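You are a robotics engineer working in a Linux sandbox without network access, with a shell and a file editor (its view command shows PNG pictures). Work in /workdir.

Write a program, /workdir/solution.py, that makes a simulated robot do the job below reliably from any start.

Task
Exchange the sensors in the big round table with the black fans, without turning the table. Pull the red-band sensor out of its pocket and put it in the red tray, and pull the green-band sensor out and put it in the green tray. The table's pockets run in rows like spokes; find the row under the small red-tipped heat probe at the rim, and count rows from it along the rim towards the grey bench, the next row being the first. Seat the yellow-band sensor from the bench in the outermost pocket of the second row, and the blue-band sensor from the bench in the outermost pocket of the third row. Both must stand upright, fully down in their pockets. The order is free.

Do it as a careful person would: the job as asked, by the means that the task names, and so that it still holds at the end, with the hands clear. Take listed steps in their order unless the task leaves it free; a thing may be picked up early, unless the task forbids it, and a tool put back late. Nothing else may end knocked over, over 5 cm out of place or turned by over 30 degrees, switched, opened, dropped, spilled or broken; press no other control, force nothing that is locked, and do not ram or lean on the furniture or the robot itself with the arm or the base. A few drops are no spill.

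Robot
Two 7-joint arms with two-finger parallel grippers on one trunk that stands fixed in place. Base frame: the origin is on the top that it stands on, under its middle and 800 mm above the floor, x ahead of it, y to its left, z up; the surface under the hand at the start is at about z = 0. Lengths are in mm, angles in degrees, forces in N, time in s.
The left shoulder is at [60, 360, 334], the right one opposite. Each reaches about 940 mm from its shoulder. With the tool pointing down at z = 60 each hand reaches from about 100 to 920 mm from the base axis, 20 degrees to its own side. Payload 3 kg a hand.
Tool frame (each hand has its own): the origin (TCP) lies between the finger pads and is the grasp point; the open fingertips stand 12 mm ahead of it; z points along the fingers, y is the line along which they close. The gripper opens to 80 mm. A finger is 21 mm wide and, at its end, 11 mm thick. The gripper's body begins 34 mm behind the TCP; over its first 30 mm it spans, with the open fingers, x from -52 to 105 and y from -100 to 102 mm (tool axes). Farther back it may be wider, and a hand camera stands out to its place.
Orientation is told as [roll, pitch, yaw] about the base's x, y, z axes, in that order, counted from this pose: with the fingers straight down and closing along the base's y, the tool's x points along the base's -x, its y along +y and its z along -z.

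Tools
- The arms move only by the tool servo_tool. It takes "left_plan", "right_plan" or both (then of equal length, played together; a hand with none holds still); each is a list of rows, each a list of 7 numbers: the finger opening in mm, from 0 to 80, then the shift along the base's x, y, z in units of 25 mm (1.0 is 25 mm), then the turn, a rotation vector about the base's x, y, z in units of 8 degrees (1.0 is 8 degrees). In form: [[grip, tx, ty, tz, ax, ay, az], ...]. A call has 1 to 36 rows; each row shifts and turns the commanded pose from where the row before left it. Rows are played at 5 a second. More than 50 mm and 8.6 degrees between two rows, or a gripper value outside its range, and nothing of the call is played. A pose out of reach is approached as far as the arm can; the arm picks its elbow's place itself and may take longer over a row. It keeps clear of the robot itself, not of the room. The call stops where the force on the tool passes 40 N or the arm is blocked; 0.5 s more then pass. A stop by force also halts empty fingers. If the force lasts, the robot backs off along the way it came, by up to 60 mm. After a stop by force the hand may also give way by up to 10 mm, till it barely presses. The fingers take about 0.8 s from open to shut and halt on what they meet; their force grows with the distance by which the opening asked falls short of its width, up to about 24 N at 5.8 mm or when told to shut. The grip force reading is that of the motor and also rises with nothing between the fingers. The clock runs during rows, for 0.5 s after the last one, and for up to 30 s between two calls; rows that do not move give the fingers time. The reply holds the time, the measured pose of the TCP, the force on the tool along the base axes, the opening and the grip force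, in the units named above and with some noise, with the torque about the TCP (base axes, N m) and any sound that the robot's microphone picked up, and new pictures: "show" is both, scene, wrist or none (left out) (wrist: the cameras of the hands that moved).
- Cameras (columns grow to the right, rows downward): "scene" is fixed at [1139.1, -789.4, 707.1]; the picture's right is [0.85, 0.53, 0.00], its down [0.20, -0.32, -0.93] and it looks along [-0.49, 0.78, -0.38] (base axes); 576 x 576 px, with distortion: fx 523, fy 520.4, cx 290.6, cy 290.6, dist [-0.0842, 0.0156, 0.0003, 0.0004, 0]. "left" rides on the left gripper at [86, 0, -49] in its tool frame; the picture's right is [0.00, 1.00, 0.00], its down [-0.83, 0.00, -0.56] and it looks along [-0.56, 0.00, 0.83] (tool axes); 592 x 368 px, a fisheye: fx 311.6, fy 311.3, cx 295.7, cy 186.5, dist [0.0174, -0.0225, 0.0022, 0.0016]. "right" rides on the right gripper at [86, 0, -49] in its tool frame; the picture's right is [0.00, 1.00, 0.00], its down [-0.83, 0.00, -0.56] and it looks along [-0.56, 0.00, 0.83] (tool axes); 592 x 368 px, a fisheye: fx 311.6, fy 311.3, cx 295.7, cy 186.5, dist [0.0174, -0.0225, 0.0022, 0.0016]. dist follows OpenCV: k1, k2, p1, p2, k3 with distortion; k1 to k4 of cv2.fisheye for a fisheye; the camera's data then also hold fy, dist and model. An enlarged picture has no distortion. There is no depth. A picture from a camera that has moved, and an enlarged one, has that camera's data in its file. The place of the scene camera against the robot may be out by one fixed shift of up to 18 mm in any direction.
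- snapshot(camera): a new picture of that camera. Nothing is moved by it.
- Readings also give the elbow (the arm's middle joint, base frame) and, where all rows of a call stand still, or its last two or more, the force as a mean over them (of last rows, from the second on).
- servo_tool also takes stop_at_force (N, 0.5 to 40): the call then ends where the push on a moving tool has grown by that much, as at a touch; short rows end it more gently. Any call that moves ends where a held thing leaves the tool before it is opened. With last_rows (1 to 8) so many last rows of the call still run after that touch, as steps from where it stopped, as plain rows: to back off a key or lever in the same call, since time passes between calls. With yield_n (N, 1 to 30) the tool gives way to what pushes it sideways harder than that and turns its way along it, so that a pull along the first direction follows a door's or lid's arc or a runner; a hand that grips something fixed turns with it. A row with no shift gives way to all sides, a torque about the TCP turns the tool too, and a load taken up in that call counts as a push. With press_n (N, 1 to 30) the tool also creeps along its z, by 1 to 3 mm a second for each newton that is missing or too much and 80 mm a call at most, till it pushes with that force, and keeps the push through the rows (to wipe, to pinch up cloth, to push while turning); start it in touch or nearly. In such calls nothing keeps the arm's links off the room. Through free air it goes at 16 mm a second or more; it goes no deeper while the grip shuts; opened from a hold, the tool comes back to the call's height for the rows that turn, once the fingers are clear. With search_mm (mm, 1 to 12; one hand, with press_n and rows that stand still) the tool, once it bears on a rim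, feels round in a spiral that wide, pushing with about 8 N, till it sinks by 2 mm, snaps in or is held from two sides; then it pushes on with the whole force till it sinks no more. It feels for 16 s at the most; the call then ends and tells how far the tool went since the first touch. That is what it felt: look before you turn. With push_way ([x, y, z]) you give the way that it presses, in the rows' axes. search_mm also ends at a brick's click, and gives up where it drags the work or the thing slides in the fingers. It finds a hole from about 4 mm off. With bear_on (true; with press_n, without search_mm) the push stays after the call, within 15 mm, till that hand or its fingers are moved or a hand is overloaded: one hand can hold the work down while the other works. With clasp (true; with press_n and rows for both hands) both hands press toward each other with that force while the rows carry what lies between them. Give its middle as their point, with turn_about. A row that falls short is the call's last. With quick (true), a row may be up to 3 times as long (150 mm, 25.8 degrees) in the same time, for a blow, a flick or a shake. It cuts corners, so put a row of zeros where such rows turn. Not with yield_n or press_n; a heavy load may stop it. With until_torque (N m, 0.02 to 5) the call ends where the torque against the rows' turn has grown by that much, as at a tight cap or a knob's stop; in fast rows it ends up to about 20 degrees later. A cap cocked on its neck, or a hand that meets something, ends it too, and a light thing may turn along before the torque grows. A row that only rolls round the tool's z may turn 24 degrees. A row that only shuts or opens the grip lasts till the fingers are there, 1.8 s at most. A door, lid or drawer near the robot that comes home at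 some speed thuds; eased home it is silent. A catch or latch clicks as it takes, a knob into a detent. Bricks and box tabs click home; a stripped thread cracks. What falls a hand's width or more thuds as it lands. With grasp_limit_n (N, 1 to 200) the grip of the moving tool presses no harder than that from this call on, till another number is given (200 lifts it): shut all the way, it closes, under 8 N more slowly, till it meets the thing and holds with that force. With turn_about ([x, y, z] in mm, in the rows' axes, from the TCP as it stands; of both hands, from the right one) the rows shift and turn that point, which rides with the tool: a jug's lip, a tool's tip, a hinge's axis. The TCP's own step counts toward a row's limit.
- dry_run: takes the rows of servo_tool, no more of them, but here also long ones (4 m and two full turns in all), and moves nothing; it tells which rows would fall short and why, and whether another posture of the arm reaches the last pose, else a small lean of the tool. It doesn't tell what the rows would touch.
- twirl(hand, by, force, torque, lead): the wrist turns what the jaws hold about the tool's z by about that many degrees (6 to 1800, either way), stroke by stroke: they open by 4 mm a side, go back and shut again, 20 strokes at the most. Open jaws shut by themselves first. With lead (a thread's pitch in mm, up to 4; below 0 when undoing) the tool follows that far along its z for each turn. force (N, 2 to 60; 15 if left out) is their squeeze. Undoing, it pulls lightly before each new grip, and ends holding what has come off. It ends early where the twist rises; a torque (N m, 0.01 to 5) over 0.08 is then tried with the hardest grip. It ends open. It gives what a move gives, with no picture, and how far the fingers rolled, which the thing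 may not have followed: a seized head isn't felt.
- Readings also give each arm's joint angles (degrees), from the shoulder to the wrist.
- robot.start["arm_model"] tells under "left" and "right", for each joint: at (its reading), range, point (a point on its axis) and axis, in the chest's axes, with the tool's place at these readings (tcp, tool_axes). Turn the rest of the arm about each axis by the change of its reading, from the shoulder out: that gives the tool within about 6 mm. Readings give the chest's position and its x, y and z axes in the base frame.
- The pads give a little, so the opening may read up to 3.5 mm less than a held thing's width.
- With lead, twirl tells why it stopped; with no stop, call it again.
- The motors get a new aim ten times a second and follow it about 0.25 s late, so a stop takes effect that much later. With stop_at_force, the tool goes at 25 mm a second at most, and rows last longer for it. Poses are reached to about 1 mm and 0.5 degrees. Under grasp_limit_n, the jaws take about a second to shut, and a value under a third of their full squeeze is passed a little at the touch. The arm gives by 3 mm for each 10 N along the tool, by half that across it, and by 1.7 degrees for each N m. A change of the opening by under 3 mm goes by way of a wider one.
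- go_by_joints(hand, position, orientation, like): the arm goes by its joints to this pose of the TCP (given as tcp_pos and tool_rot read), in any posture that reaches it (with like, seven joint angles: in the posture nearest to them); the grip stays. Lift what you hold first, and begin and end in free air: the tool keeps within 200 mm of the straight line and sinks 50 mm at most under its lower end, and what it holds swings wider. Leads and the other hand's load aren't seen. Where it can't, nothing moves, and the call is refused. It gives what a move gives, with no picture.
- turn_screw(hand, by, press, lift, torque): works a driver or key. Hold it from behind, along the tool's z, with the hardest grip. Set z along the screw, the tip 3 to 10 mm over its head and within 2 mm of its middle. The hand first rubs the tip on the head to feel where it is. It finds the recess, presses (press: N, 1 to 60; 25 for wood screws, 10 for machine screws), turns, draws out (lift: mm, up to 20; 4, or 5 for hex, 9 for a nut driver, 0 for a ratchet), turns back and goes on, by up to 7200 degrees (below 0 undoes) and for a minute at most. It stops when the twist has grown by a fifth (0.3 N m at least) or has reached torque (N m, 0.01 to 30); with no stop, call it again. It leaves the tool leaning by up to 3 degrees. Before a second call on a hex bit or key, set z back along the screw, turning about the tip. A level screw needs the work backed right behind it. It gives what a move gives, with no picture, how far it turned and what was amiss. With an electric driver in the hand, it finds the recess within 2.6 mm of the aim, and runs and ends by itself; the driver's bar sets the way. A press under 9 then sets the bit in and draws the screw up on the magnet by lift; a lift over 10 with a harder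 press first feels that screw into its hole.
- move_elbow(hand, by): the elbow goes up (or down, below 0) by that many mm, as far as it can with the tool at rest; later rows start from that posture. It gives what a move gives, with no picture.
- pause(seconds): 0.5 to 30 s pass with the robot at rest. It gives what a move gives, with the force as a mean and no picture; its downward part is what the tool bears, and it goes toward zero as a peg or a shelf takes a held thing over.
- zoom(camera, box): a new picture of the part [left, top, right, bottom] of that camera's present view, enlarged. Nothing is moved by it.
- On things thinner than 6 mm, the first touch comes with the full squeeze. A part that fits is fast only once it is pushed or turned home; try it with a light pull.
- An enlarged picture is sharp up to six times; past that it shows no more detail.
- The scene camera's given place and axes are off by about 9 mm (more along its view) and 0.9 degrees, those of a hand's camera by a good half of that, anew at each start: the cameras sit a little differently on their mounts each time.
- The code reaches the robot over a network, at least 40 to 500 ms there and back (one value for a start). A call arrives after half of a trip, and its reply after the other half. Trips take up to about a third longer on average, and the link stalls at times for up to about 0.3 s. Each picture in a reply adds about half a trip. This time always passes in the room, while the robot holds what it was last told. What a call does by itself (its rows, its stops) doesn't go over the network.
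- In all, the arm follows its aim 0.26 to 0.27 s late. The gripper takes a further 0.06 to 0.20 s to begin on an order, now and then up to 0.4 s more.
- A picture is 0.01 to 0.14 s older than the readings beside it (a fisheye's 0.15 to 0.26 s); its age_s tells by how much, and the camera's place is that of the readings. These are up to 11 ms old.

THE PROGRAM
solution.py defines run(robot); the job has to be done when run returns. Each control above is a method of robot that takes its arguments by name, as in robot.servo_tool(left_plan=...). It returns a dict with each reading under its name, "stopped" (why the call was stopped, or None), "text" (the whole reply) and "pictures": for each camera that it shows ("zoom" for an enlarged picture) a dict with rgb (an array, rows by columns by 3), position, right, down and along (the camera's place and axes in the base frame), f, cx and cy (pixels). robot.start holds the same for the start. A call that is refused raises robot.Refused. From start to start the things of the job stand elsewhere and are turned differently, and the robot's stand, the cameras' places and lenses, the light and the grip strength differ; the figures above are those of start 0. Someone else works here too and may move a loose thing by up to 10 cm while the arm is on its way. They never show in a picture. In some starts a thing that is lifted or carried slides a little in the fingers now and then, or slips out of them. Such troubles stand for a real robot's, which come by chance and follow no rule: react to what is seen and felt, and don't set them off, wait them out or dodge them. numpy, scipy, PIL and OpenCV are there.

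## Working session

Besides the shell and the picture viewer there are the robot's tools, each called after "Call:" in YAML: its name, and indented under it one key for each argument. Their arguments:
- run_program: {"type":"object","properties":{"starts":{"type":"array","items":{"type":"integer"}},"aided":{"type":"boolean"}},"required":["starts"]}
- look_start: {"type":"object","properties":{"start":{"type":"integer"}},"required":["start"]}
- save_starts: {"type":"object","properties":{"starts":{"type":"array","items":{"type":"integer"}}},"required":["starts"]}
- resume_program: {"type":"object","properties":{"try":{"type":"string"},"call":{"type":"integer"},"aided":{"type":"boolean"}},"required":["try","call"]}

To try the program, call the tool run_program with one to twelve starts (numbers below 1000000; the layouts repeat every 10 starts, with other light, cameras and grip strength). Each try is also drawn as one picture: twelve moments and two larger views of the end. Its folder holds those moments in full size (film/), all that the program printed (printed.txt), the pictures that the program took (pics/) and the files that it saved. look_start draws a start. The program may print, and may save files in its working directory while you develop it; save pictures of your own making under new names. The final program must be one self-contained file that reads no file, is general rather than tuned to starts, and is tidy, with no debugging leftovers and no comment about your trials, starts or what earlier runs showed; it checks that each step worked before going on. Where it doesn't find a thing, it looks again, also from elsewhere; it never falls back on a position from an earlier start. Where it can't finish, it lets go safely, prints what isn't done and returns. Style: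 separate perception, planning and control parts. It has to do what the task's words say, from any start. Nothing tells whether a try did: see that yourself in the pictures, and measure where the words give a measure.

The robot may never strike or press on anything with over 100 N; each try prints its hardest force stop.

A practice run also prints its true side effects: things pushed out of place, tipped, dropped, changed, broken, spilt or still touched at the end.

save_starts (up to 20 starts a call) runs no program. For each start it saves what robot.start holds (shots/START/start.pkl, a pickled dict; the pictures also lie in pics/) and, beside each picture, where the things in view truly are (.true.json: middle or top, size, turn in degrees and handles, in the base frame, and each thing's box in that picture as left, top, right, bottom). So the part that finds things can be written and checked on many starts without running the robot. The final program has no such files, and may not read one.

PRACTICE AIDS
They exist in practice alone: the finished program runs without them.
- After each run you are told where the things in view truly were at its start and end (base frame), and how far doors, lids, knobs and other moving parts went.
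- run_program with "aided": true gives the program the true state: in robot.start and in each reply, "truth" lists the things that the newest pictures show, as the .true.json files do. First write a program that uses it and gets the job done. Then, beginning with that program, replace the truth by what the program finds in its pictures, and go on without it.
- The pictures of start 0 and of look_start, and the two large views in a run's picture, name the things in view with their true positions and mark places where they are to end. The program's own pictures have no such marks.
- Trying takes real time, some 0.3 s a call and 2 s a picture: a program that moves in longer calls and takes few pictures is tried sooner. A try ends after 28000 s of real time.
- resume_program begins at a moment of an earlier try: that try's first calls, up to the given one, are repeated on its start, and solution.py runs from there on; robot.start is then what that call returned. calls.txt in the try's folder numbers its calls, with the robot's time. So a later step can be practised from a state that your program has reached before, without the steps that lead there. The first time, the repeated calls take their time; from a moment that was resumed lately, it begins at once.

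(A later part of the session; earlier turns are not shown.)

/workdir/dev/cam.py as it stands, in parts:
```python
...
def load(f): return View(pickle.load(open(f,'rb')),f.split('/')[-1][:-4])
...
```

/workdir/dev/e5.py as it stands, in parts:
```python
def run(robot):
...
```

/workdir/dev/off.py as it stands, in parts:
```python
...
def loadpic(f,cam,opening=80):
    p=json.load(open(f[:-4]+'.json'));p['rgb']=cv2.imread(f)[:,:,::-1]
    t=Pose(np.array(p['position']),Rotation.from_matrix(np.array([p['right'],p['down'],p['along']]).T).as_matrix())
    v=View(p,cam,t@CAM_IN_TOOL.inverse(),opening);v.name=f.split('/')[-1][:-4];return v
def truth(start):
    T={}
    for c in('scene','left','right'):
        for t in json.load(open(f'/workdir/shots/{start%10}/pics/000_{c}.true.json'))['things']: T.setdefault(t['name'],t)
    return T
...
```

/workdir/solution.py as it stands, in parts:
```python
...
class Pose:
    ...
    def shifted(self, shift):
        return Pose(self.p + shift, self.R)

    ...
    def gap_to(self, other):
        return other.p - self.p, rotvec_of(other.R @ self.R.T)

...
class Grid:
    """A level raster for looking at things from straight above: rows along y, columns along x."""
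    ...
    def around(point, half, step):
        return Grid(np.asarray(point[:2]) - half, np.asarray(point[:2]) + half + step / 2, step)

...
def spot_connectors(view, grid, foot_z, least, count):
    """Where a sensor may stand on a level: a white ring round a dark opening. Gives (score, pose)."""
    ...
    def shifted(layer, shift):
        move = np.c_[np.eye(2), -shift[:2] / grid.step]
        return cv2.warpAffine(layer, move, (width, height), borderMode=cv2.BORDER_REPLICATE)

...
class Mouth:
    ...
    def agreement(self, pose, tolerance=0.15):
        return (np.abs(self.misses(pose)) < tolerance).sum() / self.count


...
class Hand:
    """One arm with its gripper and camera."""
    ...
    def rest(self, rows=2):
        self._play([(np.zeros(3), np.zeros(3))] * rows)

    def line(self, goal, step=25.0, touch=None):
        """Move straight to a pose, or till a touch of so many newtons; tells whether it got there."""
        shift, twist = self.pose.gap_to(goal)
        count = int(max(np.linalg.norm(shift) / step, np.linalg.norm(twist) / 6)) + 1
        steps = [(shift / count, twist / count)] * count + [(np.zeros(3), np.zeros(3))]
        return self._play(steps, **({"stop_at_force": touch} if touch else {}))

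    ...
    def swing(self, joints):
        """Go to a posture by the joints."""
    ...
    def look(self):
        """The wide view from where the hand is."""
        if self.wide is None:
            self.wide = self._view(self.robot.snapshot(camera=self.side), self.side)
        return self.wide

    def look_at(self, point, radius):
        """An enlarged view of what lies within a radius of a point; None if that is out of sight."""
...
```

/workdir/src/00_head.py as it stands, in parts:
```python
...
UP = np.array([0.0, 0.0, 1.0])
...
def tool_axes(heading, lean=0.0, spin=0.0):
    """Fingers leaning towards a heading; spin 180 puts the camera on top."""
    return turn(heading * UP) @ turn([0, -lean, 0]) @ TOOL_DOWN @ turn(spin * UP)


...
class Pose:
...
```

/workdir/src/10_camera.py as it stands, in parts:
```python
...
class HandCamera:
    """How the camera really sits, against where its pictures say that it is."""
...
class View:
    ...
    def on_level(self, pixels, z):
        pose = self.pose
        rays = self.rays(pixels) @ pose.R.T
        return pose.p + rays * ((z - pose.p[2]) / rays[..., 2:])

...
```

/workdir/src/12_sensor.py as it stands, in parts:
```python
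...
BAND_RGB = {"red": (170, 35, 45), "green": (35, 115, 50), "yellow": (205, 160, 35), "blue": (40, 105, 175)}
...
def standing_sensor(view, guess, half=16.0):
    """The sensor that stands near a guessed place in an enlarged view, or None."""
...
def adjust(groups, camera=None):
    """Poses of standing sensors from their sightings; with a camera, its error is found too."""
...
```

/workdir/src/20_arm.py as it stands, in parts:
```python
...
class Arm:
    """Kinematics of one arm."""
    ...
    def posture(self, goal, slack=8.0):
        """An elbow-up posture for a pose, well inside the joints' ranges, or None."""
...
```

```bash
cd /workdir && cat src/20_arm.py src/30_control.py dev/e5.py dev/off.py dev/sheet.py
```

```text
# =============================================================== planning

class Arm:
    """Kinematics of one arm."""

    LEVER = 200.0  # mm that weigh as much as a radian

    def __init__(self, start, side):
        model = start["arm_model"][side]
        chest = Pose(np.array(start["chest position"]), np.array(start["chest axes"]).T)
        self.at, self.limits = np.array(model["at"]), np.array(model["range"])
        self.points = chest.place(model["point"])
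        self.axes = normalized(np.array(model["axis"]) @ chest.R.T)
        self.tool = chest @ Pose(np.array(model["tcp"]), Rotation.from_matrix(np.array(model["tool_axes"]).T).as_matrix())
        self.shoulder = self.points[0]

    def chain(self, joints):
        """The tool's pose, and a point and the axis of each joint."""
        turns = Rotation.from_rotvec(self.axes * (joints - self.at)[:, None], degrees=True).as_matrix()
        R, p, points, axes = np.eye(3), np.zeros(3), [], []
        for point, axis, own in zip(self.points, self.axes, turns):
            points.append(R @ point + p)
            axes.append(R @ axis)
            p, R = p + R @ (point - own @ point), R @ own
        return Pose(p, R) @ self.tool, np.array(points), np.array(axes)

    def pose(self, joints):
        return self.chain(joints)[0]

    def slack(self, joints):
        """Degrees to the nearest joint limit."""
        return min((joints - self.limits[:, 0]).min(), (self.limits[:, 1] - joints).min())

    def solve(self, goal, joints, elbow_up=False, rounds=40):
        """Joints near the given ones that reach a pose, or None."""
        joints = np.array(joints, float)
        for _ in range(rounds):
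            pose, points, axes = self.chain(joints)
            shift, twist = pose.gap_to(goal)
            miss = np.r_[shift, self.LEVER * np.radians(twist)]
            jacobian = np.vstack([np.cross(axes, pose.p - points).T, self.LEVER * axes.T])
            if elbow_up:
                miss = np.r_[miss, -self.LEVER * np.radians(joints[2])]
                jacobian = np.vstack([jacobian, self.LEVER * np.eye(7)[2]])
            if np.linalg.norm(miss) < 0.2:
                return joints
            step = np.degrees(jacobian.T @ np.linalg.solve(jacobian @ jacobian.T + 16 * np.eye(len(miss)), miss))
            joints += step * min(1, 25 / np.abs(step).max())
        return None

    def posture(self, goal, slack=8.0):
        """An elbow-up posture for a pose, well inside the joints' ranges, or None."""
        out = goal.p - self.shoulder
        seed = np.array([bearing(out) * self.axes[0, 2], 30, 0, 110, 0, 55, 0], float)
        for wrist in (0, -70, 70):
            seed[4], seed[6] = wrist, 0
            seed[6] = bearing(self.pose(seed).R.T @ goal.R[:, 0]) * np.sign(self.axes[6] @ self.tool.R[:, 2])
            joints = self.solve(goal, seed, elbow_up=True)
            if joints is not None:
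                middle = self.limits.mean(1)
                joints = middle + wrap(joints - middle)
                if self.slack(joints) > slack and joints[3] > 30:
                    return joints
        return None

    def follow(self, joints, goal):
        """The joints along a straight move to a pose, or None if the arm can't make it."""
        start = self.pose(joints)
        shift, twist = start.gap_to(goal)
        count = int(max(np.linalg.norm(shift) / 12, np.linalg.norm(twist) / 6)) + 1
        way = []
        for t in np.arange(1, count + 1) / count:
            joints = self.solve(Pose(start.p + t * shift, turn(t * twist) @ start.R), joints, rounds=15)
            if joints is None or self.slack(joints) < 3 or joints[3] < 30:
                return None
            way.append(joints)
        return way


# ================================================================ control

class Hand:
    """One arm with its gripper and camera."""

    def __init__(self, robot, side):
        self.robot, self.side = robot, side
        self.reading = robot.start
        self.arm = Arm(robot.start, side)
        self.camera = HandCamera()
        self.grip = 80.0
        self.wide = None

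    def _read(self, name):
        return np.array(self.reading[f"{self.side}_{name}"], float)

    @property
    def pose(self):
        return Pose(self._read("tcp_pos"), Rotation.from_euler("xyz", self._read("tool_rot"), degrees=True).as_matrix() @ TOOL_DOWN)

    @property
    def joints(self):
        return self._read("joint angles")

    @property
    def opening(self):
        return float(self._read("gripper_width"))

    @property
    def force(self):
        return self._read("force")

    def _play(self, steps, **options):
        """Play (shift, twist) steps; tells whether they ran to their end."""
        rows = [[float(self.grip), *map(float, np.asarray(shift) / 25), *map(float, np.asarray(twist) / 8)]
                for shift, twist in steps]
        self.wide = None
        for first in range(0, len(rows), 36):
            self.reading = self.robot.servo_tool(**{f"{self.side}_plan": rows[first:first + 36]}, **options)
            if self.reading["stopped"]:
                return False
        return True

    def rest(self, rows=2):
        self._play([(np.zeros(3), np.zeros(3))] * rows)

    def line(self, goal, step=25.0, touch=None):
        """Move straight to a pose, or till a touch of so many newtons; tells whether it got there."""
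        shift, twist = self.pose.gap_to(goal)
        count = int(max(np.linalg.norm(shift) / step, np.linalg.norm(twist) / 6)) + 1
        steps = [(shift / count, twist / count)] * count + [(np.zeros(3), np.zeros(3))]
        return self._play(steps, **({"stop_at_force": touch} if touch else {}))

    def settle(self, goal, tolerance=0.35):
        """Work off what is left of the way to a pose."""
        for _ in range(4):
            shift, twist = self.pose.gap_to(goal)
            if np.linalg.norm(shift) < tolerance and np.linalg.norm(twist) < 1.5 * tolerance:
                break
            if not self.line(goal, touch=5.0):
                return False
        return True

    def swing(self, joints):
        """Go to a posture by the joints."""
        goal = self.arm.pose(joints)
        angles = Rotation.from_matrix(goal.R @ TOOL_DOWN).as_euler("xyz", degrees=True)
        self.wide = None
        self.reading = self.robot.go_by_joints(hand=self.side, position=goal.p.tolist(), orientation=angles.tolist(),
                                               like=joints.tolist())
        return not self.reading["stopped"]

    def set_grip(self, opening):
        self.grip = opening
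        self.rest(3)

    def look(self):
        """The wide view from where the hand is."""
        if self.wide is None:
            self.wide = self._view(self.robot.snapshot(camera=self.side), self.side)
        return self.wide

    def look_at(self, point, radius):
        """An enlarged view of what lies within a radius of a point; None if that is out of sight."""
        wide = self.look()
        if not wide.sees(point, 12):
            return None
        half = np.clip(1.15 * radius * wide.f[0] / np.linalg.norm(point - wide.pose.p), 42, 150)
        middle = np.clip(wide.project(point), half, wide.size - half)
        box = np.r_[middle - half, middle + half].round().astype(int).tolist()
        return self._view(self.robot.zoom(camera=self.side, box=box), "zoom")

    def _view(self, reply, name):
        return View(reply["pictures"][name], self.camera, self.pose, self.opening)

def run(robot):
    import pickle
    np.set_printoptions(suppress=True,precision=2,linewidth=160)
    other=Hand(robot,'right'); other.line(Pose(np.array([400.,-420,380]),tool_axes(0)),40)
    h=Hand(robot,'left')
    V=[((480,400,330),(60,0,0),0),((480,380,330),(-10,-10,0),0),((480,330,330),(-70,0,0),0),((450,250,330),(-140,0,0),0),((430,420,330),(-175,0,0),0),
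       ((420,130,300),(-20,30,180),0),((450,420,300),(10,30,180),0),((740,520,310),(20,50,180),124),((780,380,300),(35,45,180),124),((800,240,300),(20,50,180),124),((800,330,290),(25,15,0),124)]
    S=[];out=open('log.txt','w')
    for p,o,z in V:
        q=h.arm.posture(Pose(np.array(p,float),tool_axes(*o)));t=h.reading['t'];q0=h.joints
        try: h.swing(q)
        except robot.Refused as e: print('refused',e,file=out);continue
        print(p,o,q.round(),h.joints-q,'dt',round(h.reading['t']-t,1),'dq',abs(q-q0).max().round(),h.pose.p-p,h.reading['stopped'],file=out)
        h.rest(1)
        v=h.look();c=v.on_level(v.centre,z+36)
        for sc,pose in spot_connectors(v,Grid.around(c,380,1.0),z,0.27,3):
            zv=h.look_at(pose.p+30*UP,35)
            s=zv and standing_sensor(zv,pose.p)
            print('    ',round(sc,2),pose.p,s and (s.colour,s.pose.p,round(s.pose.yaw,1),s.mouth.agreement(s.pose)),file=out)
            if s and s.colour:S.append(s)
    G=[[s for s in S if s.colour==c] for c in BAND_RGB];G=[g for g in G if g]
    P,sc,doubt=adjust(G,h.camera)
    print(h.camera.error,sc,doubt,file=out)
    for g,p in zip(G,P):print(g[0].colour,len(g),p.p,round(p.yaw,1),file=out)
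    np.save('err.npy',h.camera.error)
    g=h.pose.shifted([0,0,10]);h.line(g)
    for k in range(4):
        print('settle',h.pose.gap_to(g),file=out);h.line(g,touch=5)
import sys,json,glob,time,pickle
sys.path.insert(0,'/workdir/dev')
exec(compile(''.join(open(f).read() for f in sorted(glob.glob('/workdir/src/*.py'))),'all','exec'))
from sheet import sheet
CAM_IN_TOOL=Pose(np.array([86.,0,-49]),Rotation.from_matrix(np.array([[0,1,0],[-.827,0,-.562],[-.562,0,.827]]).T).as_matrix())
def loadpic(f,cam,opening=80):
    p=json.load(open(f[:-4]+'.json'));p['rgb']=cv2.imread(f)[:,:,::-1]
    t=Pose(np.array(p['position']),Rotation.from_matrix(np.array([p['right'],p['down'],p['along']]).T).as_matrix())
    v=View(p,cam,t@CAM_IN_TOOL.inverse(),opening);v.name=f.split('/')[-1][:-4];return v
def truth(start):
    T={}
    for c in('scene','left','right'):
        for t in json.load(open(f'/workdir/shots/{start%10}/pics/000_{c}.true.json'))['things']: T.setdefault(t['name'],t)
    return T
np.set_printoptions(suppress=True,precision=2,linewidth=160)
def survey(run):
    cam=HandCamera();V=[loadpic(f,cam) for f in sorted(glob.glob(f'/workdir/runs/{run}/pics/*_left.png'))[1:]]
    return cam,V
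import sys,cv2,numpy as np
def sheet(files,out,cols,scale=1):
    ims=[cv2.imread(f) if isinstance(f,str) else f for f in files]
    ims=[cv2.resize(i,None,fx=scale,fy=scale,interpolation=cv2.INTER_AREA if scale<1 else cv2.INTER_CUBIC) for i in ims]
    h=max(i.shape[0] for i in ims);w=max(i.shape[1] for i in ims)
    rows=(len(ims)+cols-1)//cols
    S=np.zeros((rows*h,cols*w,3),np.uint8)
    for k,i in enumerate(ims):
        r,c=divmod(k,cols);S[r*h:r*h+i.shape[0],c*w:c*w+i.shape[1]]=i
    cv2.imwrite(out,S)
if __name__=='__main__':
    sheet(sys.argv[4:],sys.argv[1],int(sys.argv[2]),float(sys.argv[3]))
```

View /workdir/start0/pics/000_scene.png

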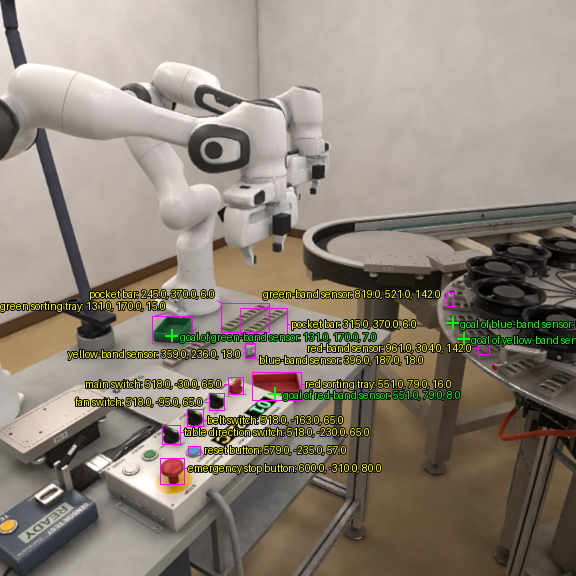

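```bash
cd /workdir && cat runs/006_start17/printed.txt runs/006_start17/calls.txt; python dev/sheet.py dev/a.png 3 0.9 $(ls runs/005_start10/pics/*_left.png | tail -10 | head -12); cat dev/e4.py; python - <<'E'
exec(open('dev/off.py').read())
for s in (0,):
    for k,t in truth(s).items(): print(k,{a:b for a,b in t.items() if a not in('name','box')})
E
```

```text
Traceback (most recent call last):
  File "solution.py", line 590, in run
    try: h.swing(q)
         ~~~~~~~^^^
  File "solution.py", line 550, in swing
    goal = self.arm.pose(joints)
  File "solution.py", line 433, in pose
    return self.chain(joints)[0]
           ~~~~~~~~~~^^^^^^^^
  File "solution.py", line 424, in chain
    turns = Rotation.from_rotvec(self.axes * (joints - self.at)[:, None], degrees=True).as_matrix()
                                              ~~~~~~~^~~~~~~~~
TypeError: unsupported operand type(s) for -: 'NoneType' and 'float'
1 3.5 s servo_tool
2 6.0 s go_by_joints
3 7.0 s servo_tool
4 7.1 s snapshot
5 11.9 s zoom
6 14.9 s go_by_joints
7 15.8 s servo_tool
8 15.9 s snapshot
9 19.8 s zoom
10 22.6 s go_by_joints
11 23.4 s servo_tool
12 23.6 s snapshot
13 27.3 s zoom
14 30.1 s go_by_joints
15 31.1 s servo_tool
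16 31.2 s snapshot
17 36.6 s go_by_joints
18 37.5 s servo_tool
19 37.7 s snapshot
20 41.4 s zoom
21 42.2 s zoom
22 42.9 s zoom
23 45.6 s go_by_joints
24 46.5 s servo_tool
25 46.7 s snapshot
26 50.1 s zoom
27 50.8 s zoom
def run(robot):
    import builtins
    b=Bot(robot); pr=builtins.print; builtins.print=lambda *a,**k:None
    b.move([400,-420,380],tool(0,0),'right')
    V=[([520,430,340],(0,0,0)),([480,400,340],(70,0,0)),([480,380,340],(0,0,0)),([480,330,340],(-70,0,0)),([450,250,340],(-140,0,0)),([420,400,340],(-175,0,0)),
       ([450,130,300],(-10,30,180)),([480,420,300],(0,30,180)),([690,520,320],(15,50,180)),([740,380,310],(35,45,180)),([720,220,320],(10,55,180))]
    for i,(p,o) in enumerate(V):
        b.move(p,tool(*o))
        if i!=2: robot.snapshot(camera='left')
    builtins.print=pr
    print(b.last['left_joint angles'],b.last['left_tcp_pos'])
red-band sensor {'centre': [961.0, 304.0, 142.0], 'size': [28.0, 11.0, 36.0], 'yaw': -41.0, 'tilt': 0, 'foot_top_z': [124.0, 160.0]}
red sorting tray {'centre': [551.0, 79.0, 16.0], 'size': [110.0, 80.0, 30.0], 'yaw': 38.0, 'tilt': 1, 'foot_top_z': [0.0, 32.0]}
green-band sensor {'centre': [819.0, 521.0, 142.0], 'size': [28.0, 11.0, 36.0], 'yaw': -70.0, 'tilt': 0, 'foot_top_z': [124.0, 160.0]}
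green sorting tray {'centre': [131.0, 170.0, 15.0], 'size': [110.0, 80.0, 30.0], 'yaw': -67.0, 'tilt': 0, 'foot_top_z': [0.0, 30.0]}
yellow-band sensor {'centre': [359.0, 236.0, 18.0], 'size': [28.0, 11.0, 36.0], 'yaw': -78.0, 'tilt': 0, 'foot_top_z': [0.0, 36.0]}
fifth outer pocket {'top': [901.0, 367.0, 124.0], 'size': [14.0, 31.0], 'yaw': -142.0}
blue-band sensor {'centre': [396.0, 187.0, 18.0], 'size': [28.0, 11.0, 36.0], 'yaw': 65.0, 'tilt': 0, 'foot_top_z': [0.0, 36.0]}
fourth outer pocket {'top': [853.0, 440.0, 124.0], 'size': [14.0, 31.0], 'yaw': -152.0}
main switch {'centre': [518.0, -30.0, 65.0], 'handles': [[518.0, -30.0, 72.0]], 'moves': 'turns', 'axis': [0.0, 0.0, -1.0], 'pivot': [518.0, -30.0, 55.0], 'now': 90.0, 'shut_open': [0.0, 90.0]}
fan switch {'centre': [518.0, -95.0, 65.0], 'handles': [[518.0, -95.0, 72.0]], 'moves': 'turns', 'axis': [0.0, 0.0, -1.0], 'pivot': [518.0, -95.0, 55.0], 'now': 0.0, 'shut_open': [0.0, 120.0]}
belt switch {'centre': [518.0, -163.0, 65.0], 'handles': [[518.0, -163.0, 72.0]], 'moves': 'turns', 'axis': [0.0, 0.0, -1.0], 'pivot': [518.0, -163.0, 55.0], 'now': 0.0, 'shut_open': [-50.0, 50.0]}
table direction switch {'centre': [518.0, -230.0, 65.0], 'handles': [[518.0, -230.0, 72.0]], 'moves': 'turns', 'axis': [0.0, 0.0, -1.0], 'pivot': [518.0, -230.0, 55.0], 'now': 0.0, 'shut_open': [0.0, 90.0]}
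reset button {'centre': [579.0, -235.0, 57.0], 'handles': [[579.0, -235.0, 61.0]], 'moves': 'slides', 'axis': [0.0, 0.0, -1.0], 'now': -0.0, 'shut_open': [0.0, 4.0]}
pocket bar {'centre': [315.0, 370.0, 6.0], 'size': [200.0, 37.0, 12.0], 'yaw': -90.0, 'tilt': 0, 'foot_top_z': [0.0, 12.0]}
emergency stop button {'centre': [600.0, -310.0, 80.0], 'handles': [[600.0, -310.0, 87.0]], 'moves': 'slides', 'axis': [0.0, 0.0, -1.0], 'now': 0.0, 'shut_open': [0.0, 8.0]}
```

View /workdir/dev/a.png

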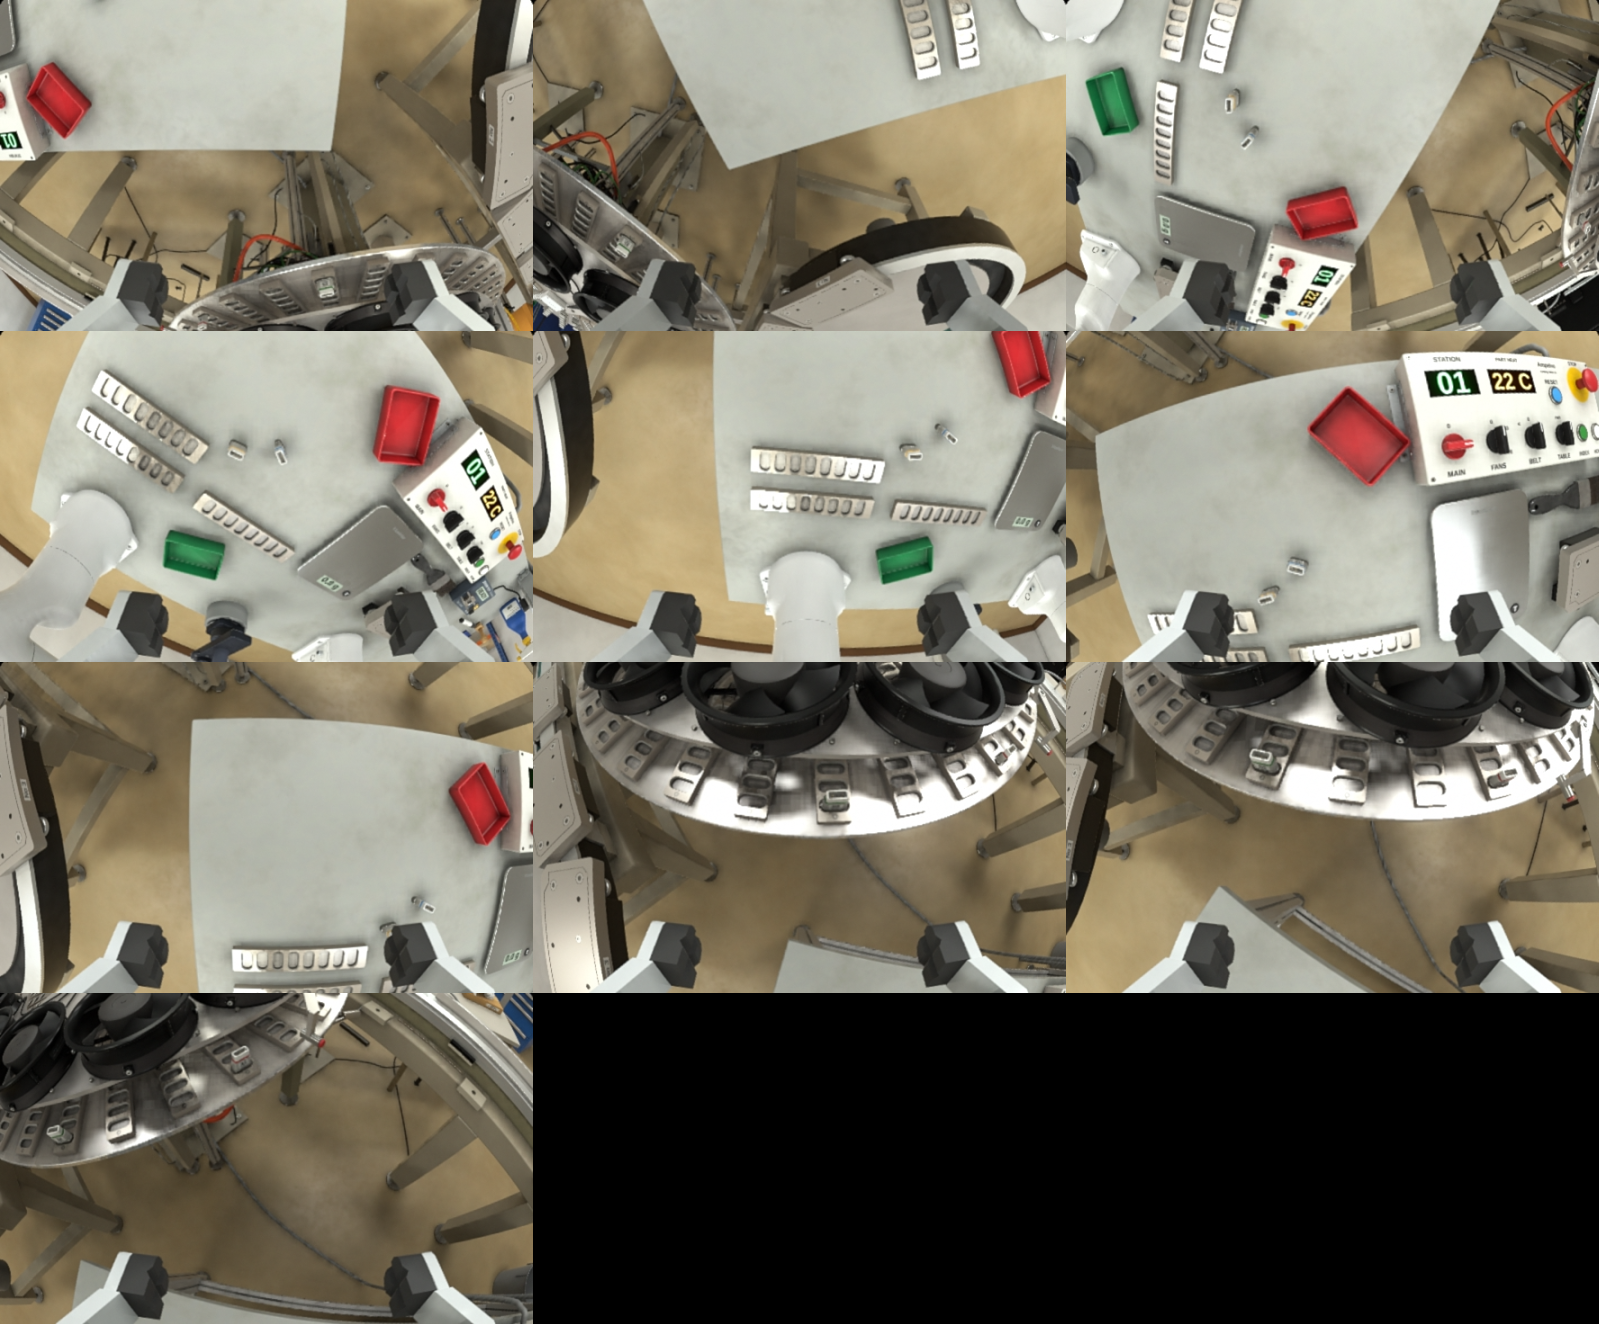

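```bash
cd /workdir && python - <<'E'
exec(open('dev/off.py').read())
for s in range(10):
    T=truth(s)
    print(s,' | '.join(f"{k[:9]} {tuple(int(x) for x in (t.get('centre') or t.get('top'))[:2])} {int(t.get('yaw',0))}" for k,t in sorted(T.items()) if any(w in k for w in('sensor','tray','fifth','main'))))
st=pickle.load(open('shots/0/start.pkl','rb'))
a=Arm(st,'left');print(a.limits.T);print(a.points,a.axes)
for s in range(20):
    st=pickle.load(open(f'shots/{s}/start.pkl','rb'));print(s,st['left_tcp_pos'],st['right_tcp_pos'],st['left_tool_rot'],st['chest position']) if s<10 else 0
E
cat dev/col.py dev/e3.py
```

```text
0 blue-band (396, 187) 65 | fifth out (901, 367) -142 | green sor (131, 170) -67 | green-ban (819, 521) -70 | main swit (518, -30) 0 | red sorti (551, 79) 38 | red-band  (961, 304) -41 | yellow-ba (359, 236) -78
1 blue-band (605, 230) 18 | fifth out (901, 367) -142 | green sor (157, 7) 87 | green-ban (819, 521) -70 | main swit (518, -30) 0 | red sorti (389, 123) 100 | red-band  (961, 304) -41 | yellow-ba (583, 355) -32
2 blue-band (398, 170) -105 | fifth out (901, 317) -142 | green sor (345, 35) -90 | green-ban (820, 471) -70 | main swit (518, -80) 0 | red sorti (567, 112) 132 | red-band  (961, 254) -41 | yellow-ba (412, 76) 150
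3 blue-band (536, 491) 95 | fifth out (901, 417) -142 | green sor (120, 127) -159 | green-ban (820, 571) -70 | main swit (518, 20) 0 | red sorti (443, 214) -166 | red-band  (961, 354) -41 | yellow-ba (367, 550) 54
4 blue-band (415, 297) 133 | fifth out (901, 367) -142 | green sor (375, 199) 8 | green-ban (820, 521) -70 | main swit (518, -30) 0 | red sorti (524, 119) 47 | red-band  (961, 304) -41 | yellow-ba (628, 206) -5
5 blue-band (443, 232) 27 | fifth out (901, 267) -142 | green sor (379, -21) 151 | green-ban (819, 421) -70 | main swit (518, -130) 0 | red sorti (481, 125) 82 | red-band  (961, 204) -41 | yellow-ba (418, 370) -160
6 blue-band (582, 242) -21 | fifth out (901, 267) -142 | green sor (427, 177) -52 | green-ban (819, 421) -70 | main swit (518, -130) 0 | red sorti (479, 17) -128 | red-band  (961, 204) -41 | yellow-ba (523, 247) 100
7 blue-band (326, 562) 5 | fifth out (901, 417) -142 | green sor (115, 159) 113 | green-ban (819, 571) -70 | main swit (518, 20) 0 | red sorti (547, 133) -149 | red-band  (961, 354) -41 | yellow-ba (349, 222) -42
8 blue-band (565, 333) 143 | fifth out (851, 367) -142 | green sor (289, 191) 93 | green-ban (770, 521) -70 | main swit (468, -30) 0 | red sorti (489, 159) 135 | red-band  (911, 304) -41 | yellow-ba (535, 408) -83
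9 blue-band (396, 289) -17 | fifth out (901, 317) -142 | green sor (376, 113) -88 | green-ban (820, 471) -70 | main swit (518, -80) 0 | red sorti (619, 201) 106 | red-band  (938, 266) -127 | yellow-ba (415, 250) 138
[[-164.  -99. -164.    6. -164.  -33. -209.]
 [ 164.   99.  164.  174.  164.  179.  119.]]
[[  59.9  360.1  334.1]
 [  59.9  360.1  334.1]
 [-128.9  314.9  583.5]
 [ -67.1  335.7  634. ]
 [ 308.   446.6  599.3]
 [ 308.   446.6  599.3]
 [ 392.7  470.7  492.3]] [[ 0.    0.   -1.  ]
 [-0.23  0.97  0.  ]
 [ 0.6   0.14 -0.79]
 [-0.29  0.96 -0.04]
 [-0.92 -0.26  0.3 ]
 [-0.27  0.96  0.  ]
 [ 0.    0.    1.  ]]
0 [392.8, 470.6, 392.4] [568.3, 19.4, 373.3] [0.0, 0.0, 0.0] [-0.1, 0.1, 334.1]
1 [411.7, 491.1, 446.0] [511.0, 57.4, 411.3] [0.0, 0.0, 0.0] [-0.0, 0.0, 333.9]
2 [478.5, 372.1, 396.6] [480.5, -67.0, 415.7] [0.0, 0.0, 0.0] [0.1, 0.1, 334.1]
3 [342.5, 465.3, 336.3] [556.2, 62.8, 377.8] [0.0, 0.0, 0.0] [-0.1, 0.1, 334.0]
4 [444.7, 421.9, 357.2] [485.2, -0.8, 369.0] [0.0, 0.0, 0.0] [-0.0, -0.2, 334.1]
5 [481.0, 487.7, 406.6] [541.4, -11.7, 364.1] [0.0, 0.0, 0.0] [-0.1, 0.1, 334.1]
6 [541.0, 416.5, 359.0] [606.2, -77.9, 384.4] [0.0, 0.0, 0.0] [-0.1, 0.1, 333.9]
7 [352.6, 493.2, 442.0] [515.2, 43.5, 399.6] [0.0, 0.0, 0.0] [0.2, 0.0, 333.8]
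8 [371.1, 454.3, 362.7] [554.7, 74.8, 364.5] [0.0, 0.0, 0.0] [-0.1, 0.1, 334.1]
9 [488.7, 453.4, 343.6] [611.2, 53.3, 353.8] [0.0, 0.0, 0.0] [-0.1, 0.0, 334.0]
import sys;sys.path.insert(0,'dev')
import numpy as np
from lib0 import tool
from cam import unit
S=np.array([60,360,334.])
def boxpts(lo,hi,st=6):
    a=[np.linspace(l,h,max(2,int(np.ceil((h-l)/st))+1)) for l,h in zip(lo,hi)]
    P=np.stack(np.meshgrid(*a,indexing='ij'),-1).reshape(-1,3)
    return P[((P==lo)|(P==hi)).any(1)]
def hand(w):
    P={}
    f=np.r_[boxpts([-10,w/2,-6],[10,w/2+14,12],4),boxpts([-11,w/2+5,-20],[11,w/2+22,-6]),boxpts([-11,w/2+5,-34],[11,w/2+27,-20])]
    P['f']=np.r_[f,f*[1,-1,1]]
    P['body']=np.r_[boxpts([-18,-95,-42],[18,95,-34]),boxpts([-20,-103,-110],[20,103,-42])]
    P['block']=boxpts([-52,-14,-82],[-29,14,-44])
    c=boxpts([-13,-13,-13],[13,13,13]);P['cam']=c@np.array([[.83,0,.56],[0,1,0],[-.56,0,.83]])+[92,0,-65]
    a=np.radians(np.arange(0,360,12));P['l7']=np.concatenate([np.c_[45*np.cos(a),45*np.sin(a),0*a+z] for z in range(-230,-105,12)])
    return P
def world(C,a0):
    pol=lambda a,r,z=0:C+r*unit(a0+a)+[0,0,z]
    def cyl(X,c,r,z0,z1):
        a=np.hypot(X[:,0]-c[0],X[:,1]-c[1])-r;b=np.maximum(z0-X[:,2],X[:,2]-z1)
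        return np.where((a>0)&(b>0),np.hypot(a,b),np.maximum(a,b))
    def cap(X,p,q,r):
        t=np.clip((X-p)@(q-p)/((q-p)@(q-p)),0,1);return np.linalg.norm(X-p-t[:,None]*(q-p),axis=1)-r
    def dist(X):
        D={}
        D['fan']=np.min([cyl(X,np.array(c)-[1293,676.8,0]+C,86,178,228.5) for c in((974,450,0),(913,618,0),(1110,339,0))],0)
        D['plate']=cyl(X,C,475,172,178);D['table']=cyl(X,C,532,108,120.5);D['bars']=cyl(X,C,518,120,132.5)
        D['probe']=np.min([cap(X,pol(0,522,152),pol(0,548,152),8),cap(X,pol(0,531,152),pol(0,531,196),7),cap(X,pol(0,531,196),pol(5.8,484,198),9)],0)
        return D
    return dist
def need(p,z):
    d=np.array(p)-207*z-S;a=d@z;pp=np.sqrt(d@d-a*a);return np.hypot(a,pp-88)
def clear(dist,H,p,R):
    best=(1e9,'')
    for k,P in H.items():
        for n,D in dist(P@R.T+p).items():
            m=D.min()+(3 if k=='f' and n=='bars' else 0)
            if m<best[0]: best=(m,k+'/'+n)
    return best
if __name__=='__main__':
    H=hand(44)
    for dy in(-100,0):
        C=np.array([1293,676.8+dy,0]);dist=world(C,-121.7);red=C+499*unit(-131.7)
        for spin in(180,0):
            print('dy',dy,'spin',spin)
            for l in(40,45,50,55,60,65):
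                row=[]
                for h in(5,10,15,20,25,30,35,40):
                    R=tool(h,l,spin);p=red+[0,0,151]-5*R[:,2];c=clear(dist,H,p,R);row.append(f'{need(p,R[:,2]):.0f} {c[0]:3.0f} {c[1][:8]:8s}')
                print(l,'|'.join(row))
def run(robot):
    b=Bot(robot)
    b.move([400,-400,380],tool(0,0),'right')
    b.move([550,350,330],tool(-80,0))
    b.move([650,300,300],tool(-155,0))
    red=np.array([960.8,204.3,151]);R=tool(25,60,180);z=R[:,2]
    p=red-5*z
    b.grip['left']=46
    b.move(p-60*z+[0,0,40],R)
    print(robot.dry_run(left_plan=[[float(x) for x in r] for r in b.rows(p+10*z,R,step=10)]))
    b.snap('r0');b.zoomat('r0z',red,60)
    b.move(p-30*z+[0,0,5],R)
    b.snap('r1');b.zoomat('r1z',red,60)
    b.move(p,R,stop_at_force=5)
    b.snap('r2');b.zoomat('r2z',red,60)
    b.setgrip(0)
    b.snap('r3');b.zoomat('r3z',red,60)
    b.move(p+[0,0,20],R,stop_at_force=10)
    b.snap('r4');b.zoomat('r4z',red+[0,0,20],60)
    b.move(p+[0,0,40]-80*unit(25),R)
    b.move([600,200,150],tool(0,20,180))
    b.move([481,125,80],tool(-8,0,180))
    b.snap('t0');b.zoomat('t0z',[481,125,80],60)
    b.move([481,125,10],tool(-8,0,180),stop_at_force=2)
    b.snap('t1');b.snap('t1s','scene')
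    b.setgrip(44)
    b.snap('t2')
    b.move([481,125,150],tool(-8,0,180))
    b.snap('t3');b.zoomat('t3z',[481,125,10],60)
    # blue: yaw 27 -> heading 117
    y=np.array([443,232,28.]);R=tool(117,45,180);z=R[:,2];p=y-3*z
    b.move([460,200,150],tool(60,0,180))
    b.move(p-60*z+[0,0,40],R)
    b.snap('y0');b.zoomat('y0z',y,60)
    b.move(p-30*z,R)
    b.move(p,R,stop_at_force=5)
    b.snap('y1');b.zoomat('y1z',y,50)
    b.setgrip(0)
    b.snap('y2');b.zoomat('y2z',y,50)
    b.move(p+[0,0,60],R)
    b.snap('y3');b.zoomat('y3z',y+[0,0,60],50)
    y=np.array([852.5,340.3,152]);R=tool(28.2,45,180);z=R[:,2];p=y-3*z
    b.move([600,300,190],tool(50,40,180))
    b.move(p-40*unit(28)+[0,0,30],R)
    b.snap('s0');b.zoomat('s0z',y+[0,0,-10],60)
    b.move(p+[0,0,14],R)
    b.snap('s1');b.zoomat('s1z',y,60)
    b.move(p+[0,0,-3],R,stop_at_force=3,step=2)
    b.snap('s2');b.zoomat('s2z',y,60)
    b.setgrip(44)
    b.move(p-60*z+[0,0,20],R)
    b.snap('s3');b.zoomat('s3z',y,60)
```

```bash
cd /workdir && cat dev/show.py; ls runs/004_start5 | tr '\n' ' '; python dev/show.py dev/a.png 3 0.85 runs/004_start5/{y0z,y1z,y3z,s0z,s1z,s3z}.pkl
```

```text
import sys,pickle,cv2
sys.path.insert(0,'dev')
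from sheet import sheet
ims=[]
for f in sys.argv[4:]:
    i=pickle.load(open(f,'rb'))['rgb'][:,:,::-1].copy(); cv2.putText(i,f.split('/')[-1][:-4],(5,20),0,.7,(0,255,255),2); ims.append(i)
sheet(ims,sys.argv[1],int(sys.argv[2]),float(sys.argv[3]))
calls.txt film film.png pics printed.txt r0.pkl r0z.pkl r1.pkl r1z.pkl r2.pkl r2z.pkl r3.pkl r3z.pkl r4.pkl r4z.pkl s0.pkl s0z.pkl s1.pkl s1z.pkl s2.pkl s2z.pkl s3.pkl s3z.pkl solution.py t0.pkl t0z.pkl t1.pkl t1s.pkl t2.pkl t3.pkl t3z.pkl y0.pkl y0z.pkl y1.pkl y1z.pkl y2.pkl y2z.pkl y3.pkl y3z.pkl 
```

View /workdir/dev/a.png

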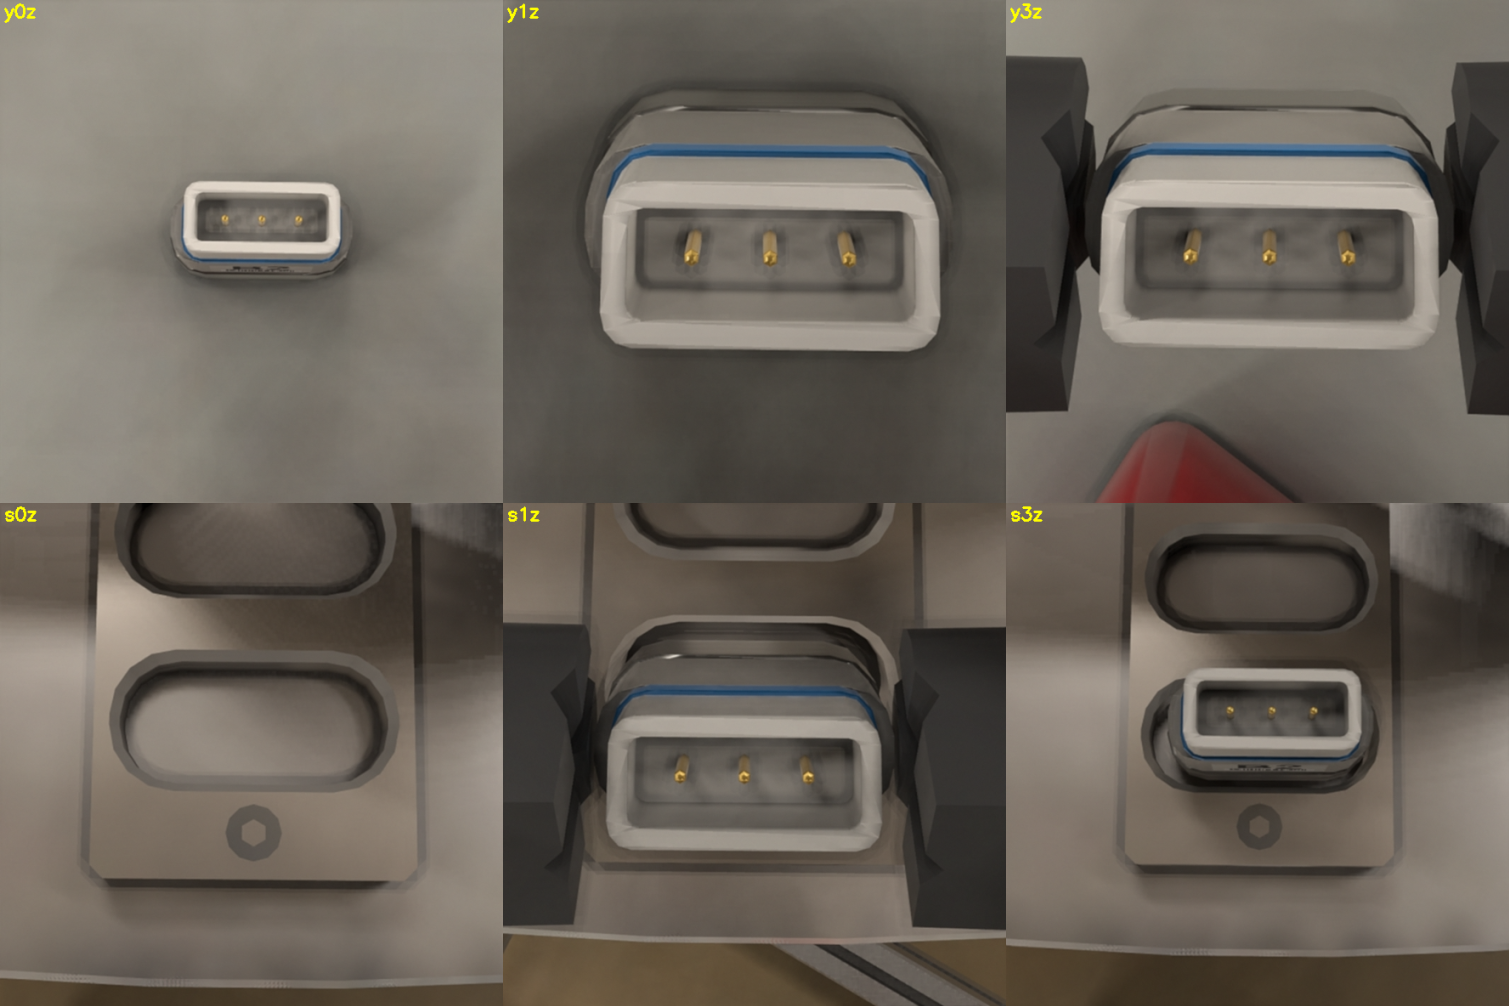

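```bash
cd /workdir && cat > dev/t9.py <<'E'
exec(open('dev/off.py').read())
st=pickle.load(open('shots/0/start.pkl','rb'));a=Arm(st,'left')
V=[((440,480,330),(60,-10,0)),((560,330,330),(0,-25,0)),((480,420,330),(-80,-15,0)),((450,150,330),(-100,-15,0)),((400,230,330),(-170,-10,0)),((430,470,330),(-175,-10,0)),
 ((560,130,300),(-20,30,180)),((600,450,300),(10,30,180)),((740,520,310),(20,50,180)),((780,380,300),(35,45,180)),((800,240,300),(20,50,180)),((800,330,290),(25,15,0)),((760,420,290),(25,0,0))]
for p,o in V:
    t=time.time();q=a.posture(Pose(np.array(p,float),tool_axes(*o)));print(p,o,q if q is None else q.round(),round(time.time()-t,3))
for run in('006_start17','006_start19','006_start10'):
    cam=HandCamera();S=[]
    for f in sorted(glob.glob(f'runs/{run}/pics/*_zoom.png')):
        v=loadpic(f,cam);g=v.on_level(v.size/2,30)-30*UP
        s=standing_sensor(v,g)
        if s and s.colour:S.append(s)
    G=[[s for s in S if s.colour==c] for c in BAND_RGB];G=[g for g in G if g]
    t=time.time();P,sc,doubt=adjust(G,cam);print(run,cam.error,round(sc,3),doubt,round(time.time()-t,1))
    T=truth(int(run[-2:]))
    for g,p in zip(G,P):print('  ',g[0].colour,len(g),p.p,round(p.yaw,1),T[g[0].colour+'-band sensor']['centre'])
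E
python dev/t9.py
```

```text
(440, 480, 330) (60, -10, 0) [-20. -21.  -0. 140.   7.  69.  37.] 0.004
(560, 330, 330) (0, -25, 0) [  3.   8.   0. 106.   1.  91.   3.] 0.002
(480, 420, 330) (-80, -15, 0) [ -3. -20.  -0. 140. -17.  63. -74.] 0.003
(450, 150, 330) (-100, -15, 0) [ 34. -14.  -0. 134. -15.  67. -60.] 0.003
(400, 230, 330) (-170, -10, 0) [  23.  -38.   -0.  157.   -7.   53. -143.] 0.003
(430, 470, 330) (-175, -10, 0) [ -17.  -34.    0.  154.    3.   50. -194.] 0.003
(560, 130, 300) (-20, 30, 180) [  24.   -6.    0.  143.   -9.   14. -168.] 0.003
(600, 450, 300) (10, 30, 180) [ -10.   -7.    0.  143.   -1.   13. -179.] 0.003
(740, 520, 310) (20, 50, 180) [ -20.   18.    0.  112.  -76.   -0. -104.] 0.004
(780, 380, 300) (35, 45, 180) [ -0.  20.   0. 106. -61.  27. -96.] 0.003
(800, 240, 300) (20, 50, 180) [  9.  25.  -0. 101. -70.  24. -92.] 0.003
(800, 330, 290) (25, 15, 0) [ 4. 30.  0. 87. -9. 51. 34.] 0.002
(760, 420, 290) (25, 0, 0) [-5. 30.  0. 83.  0. 68. 20.] 0.002
006_start17 [-0.32 -0.95  7.62 -0.28  0.1  -0.34] 0.02 [0.34 0.38 0.35 0.07 0.05 0.03] 0.1
   yellow 4 [349.34 221.07  -0.31] 137.5 [349.0, 222.0, 18.0]
   blue 2 [326.09 560.81  -0.37] 5.2 [326.0, 562.0, 18.0]
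006_start19 [ -2.04   0.02 -14.74  -0.27  -0.29   0.24] 0.065 [0.46 0.74 0.28 0.12 0.06 0.03] 0.3
   yellow 5 [415.04 247.96  -1.01] 138.1 [415.0, 250.0, 18.0]
   blue 4 [396.18 287.22  -0.37] 162.8 [396.0, 289.0, 18.0]
006_start10 [-3.69 -1.15  8.32  0.33 -0.13 -0.57] 0.033 [0.17 0.28 0.14 0.05 0.02 0.01] 0.2
   yellow 5 [359.42 235.06   0.26] 101.8 [359.0, 236.0, 18.0]
   blue 5 [396.36 185.91   0.15] 64.6 [396.0, 187.0, 18.0]
```

```bash
cd /workdir && cat > dev/e5.py <<'E'

def run(robot):
    np.set_printoptions(suppress=True,precision=2,linewidth=160)
    other=Hand(robot,'right'); other.line(Pose(np.array([400.,-420,380]),tool_axes(0)),40)
    h=Hand(robot,'left')
    V=[((440,480,330),(60,-10,0),0),((560,330,330),(0,-25,0),0),((480,420,330),(-80,-15,0),0),((450,150,330),(-100,-15,0),0),((400,230,330),(-170,-10,0),0),((430,470,330),(-175,-10,0),0),
       ((600,450,300),(10,30,180),0),((560,130,300),(-20,30,180),0),((800,240,300),(20,45,180),124),((780,380,300),(15,40,180),124),((740,520,310),(0,40,180),124),((780,400,300),(25,-5,0),124)]
    S=[];out=open('log.txt','w')
    for p,o,z in V:
        q=h.arm.posture(Pose(np.array(p,float),tool_axes(*o)));t=h.reading['t'];q0=h.joints
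        if q is None: print('none',p,file=out);continue
        try: h.swing(q)
        except robot.Refused as e: print('refused',e,file=out);continue
        print(p,o,q.round(),h.joints-q,'dt',round(h.reading['t']-t,1),'dq',abs(q-q0).max().round(),h.pose.p-p,h.reading['stopped'],file=out)
        h.rest(1)
        v=h.look();c=v.on_level(v.centre,z+36)
        for sc,pose in spot_connectors(v,Grid.around(c,380,1.0),z,0.27,3):
            zv=h.look_at(pose.p+30*UP,35)
            s=zv and standing_sensor(zv,pose.p)
            print('    ',round(sc,2),pose.p,s and (s.colour,s.pose.p,round(s.pose.yaw,1),s.mouth.agreement(s.pose)),file=out)
            if s and s.colour:S.append(s)
    G=[[s for s in S if s.colour==c] for c in BAND_RGB];G=[g for g in G if g]
    P,sc,doubt=adjust(G,h.camera)
    print(h.camera.error,sc,doubt,file=out)
    for g,p in zip(G,P):print(g[0].colour,len(g),p.p,round(p.yaw,1),file=out)
    np.save('err.npy',h.camera.error)
    g=h.pose.shifted([0,0,10]);h.line(g)
    for k in range(4):
        print('settle',h.pose.gap_to(g),file=out);h.line(g,touch=5)
    out.close()
E
cat src/*.py dev/e5.py > solution.py
```

```text
(no output)
```

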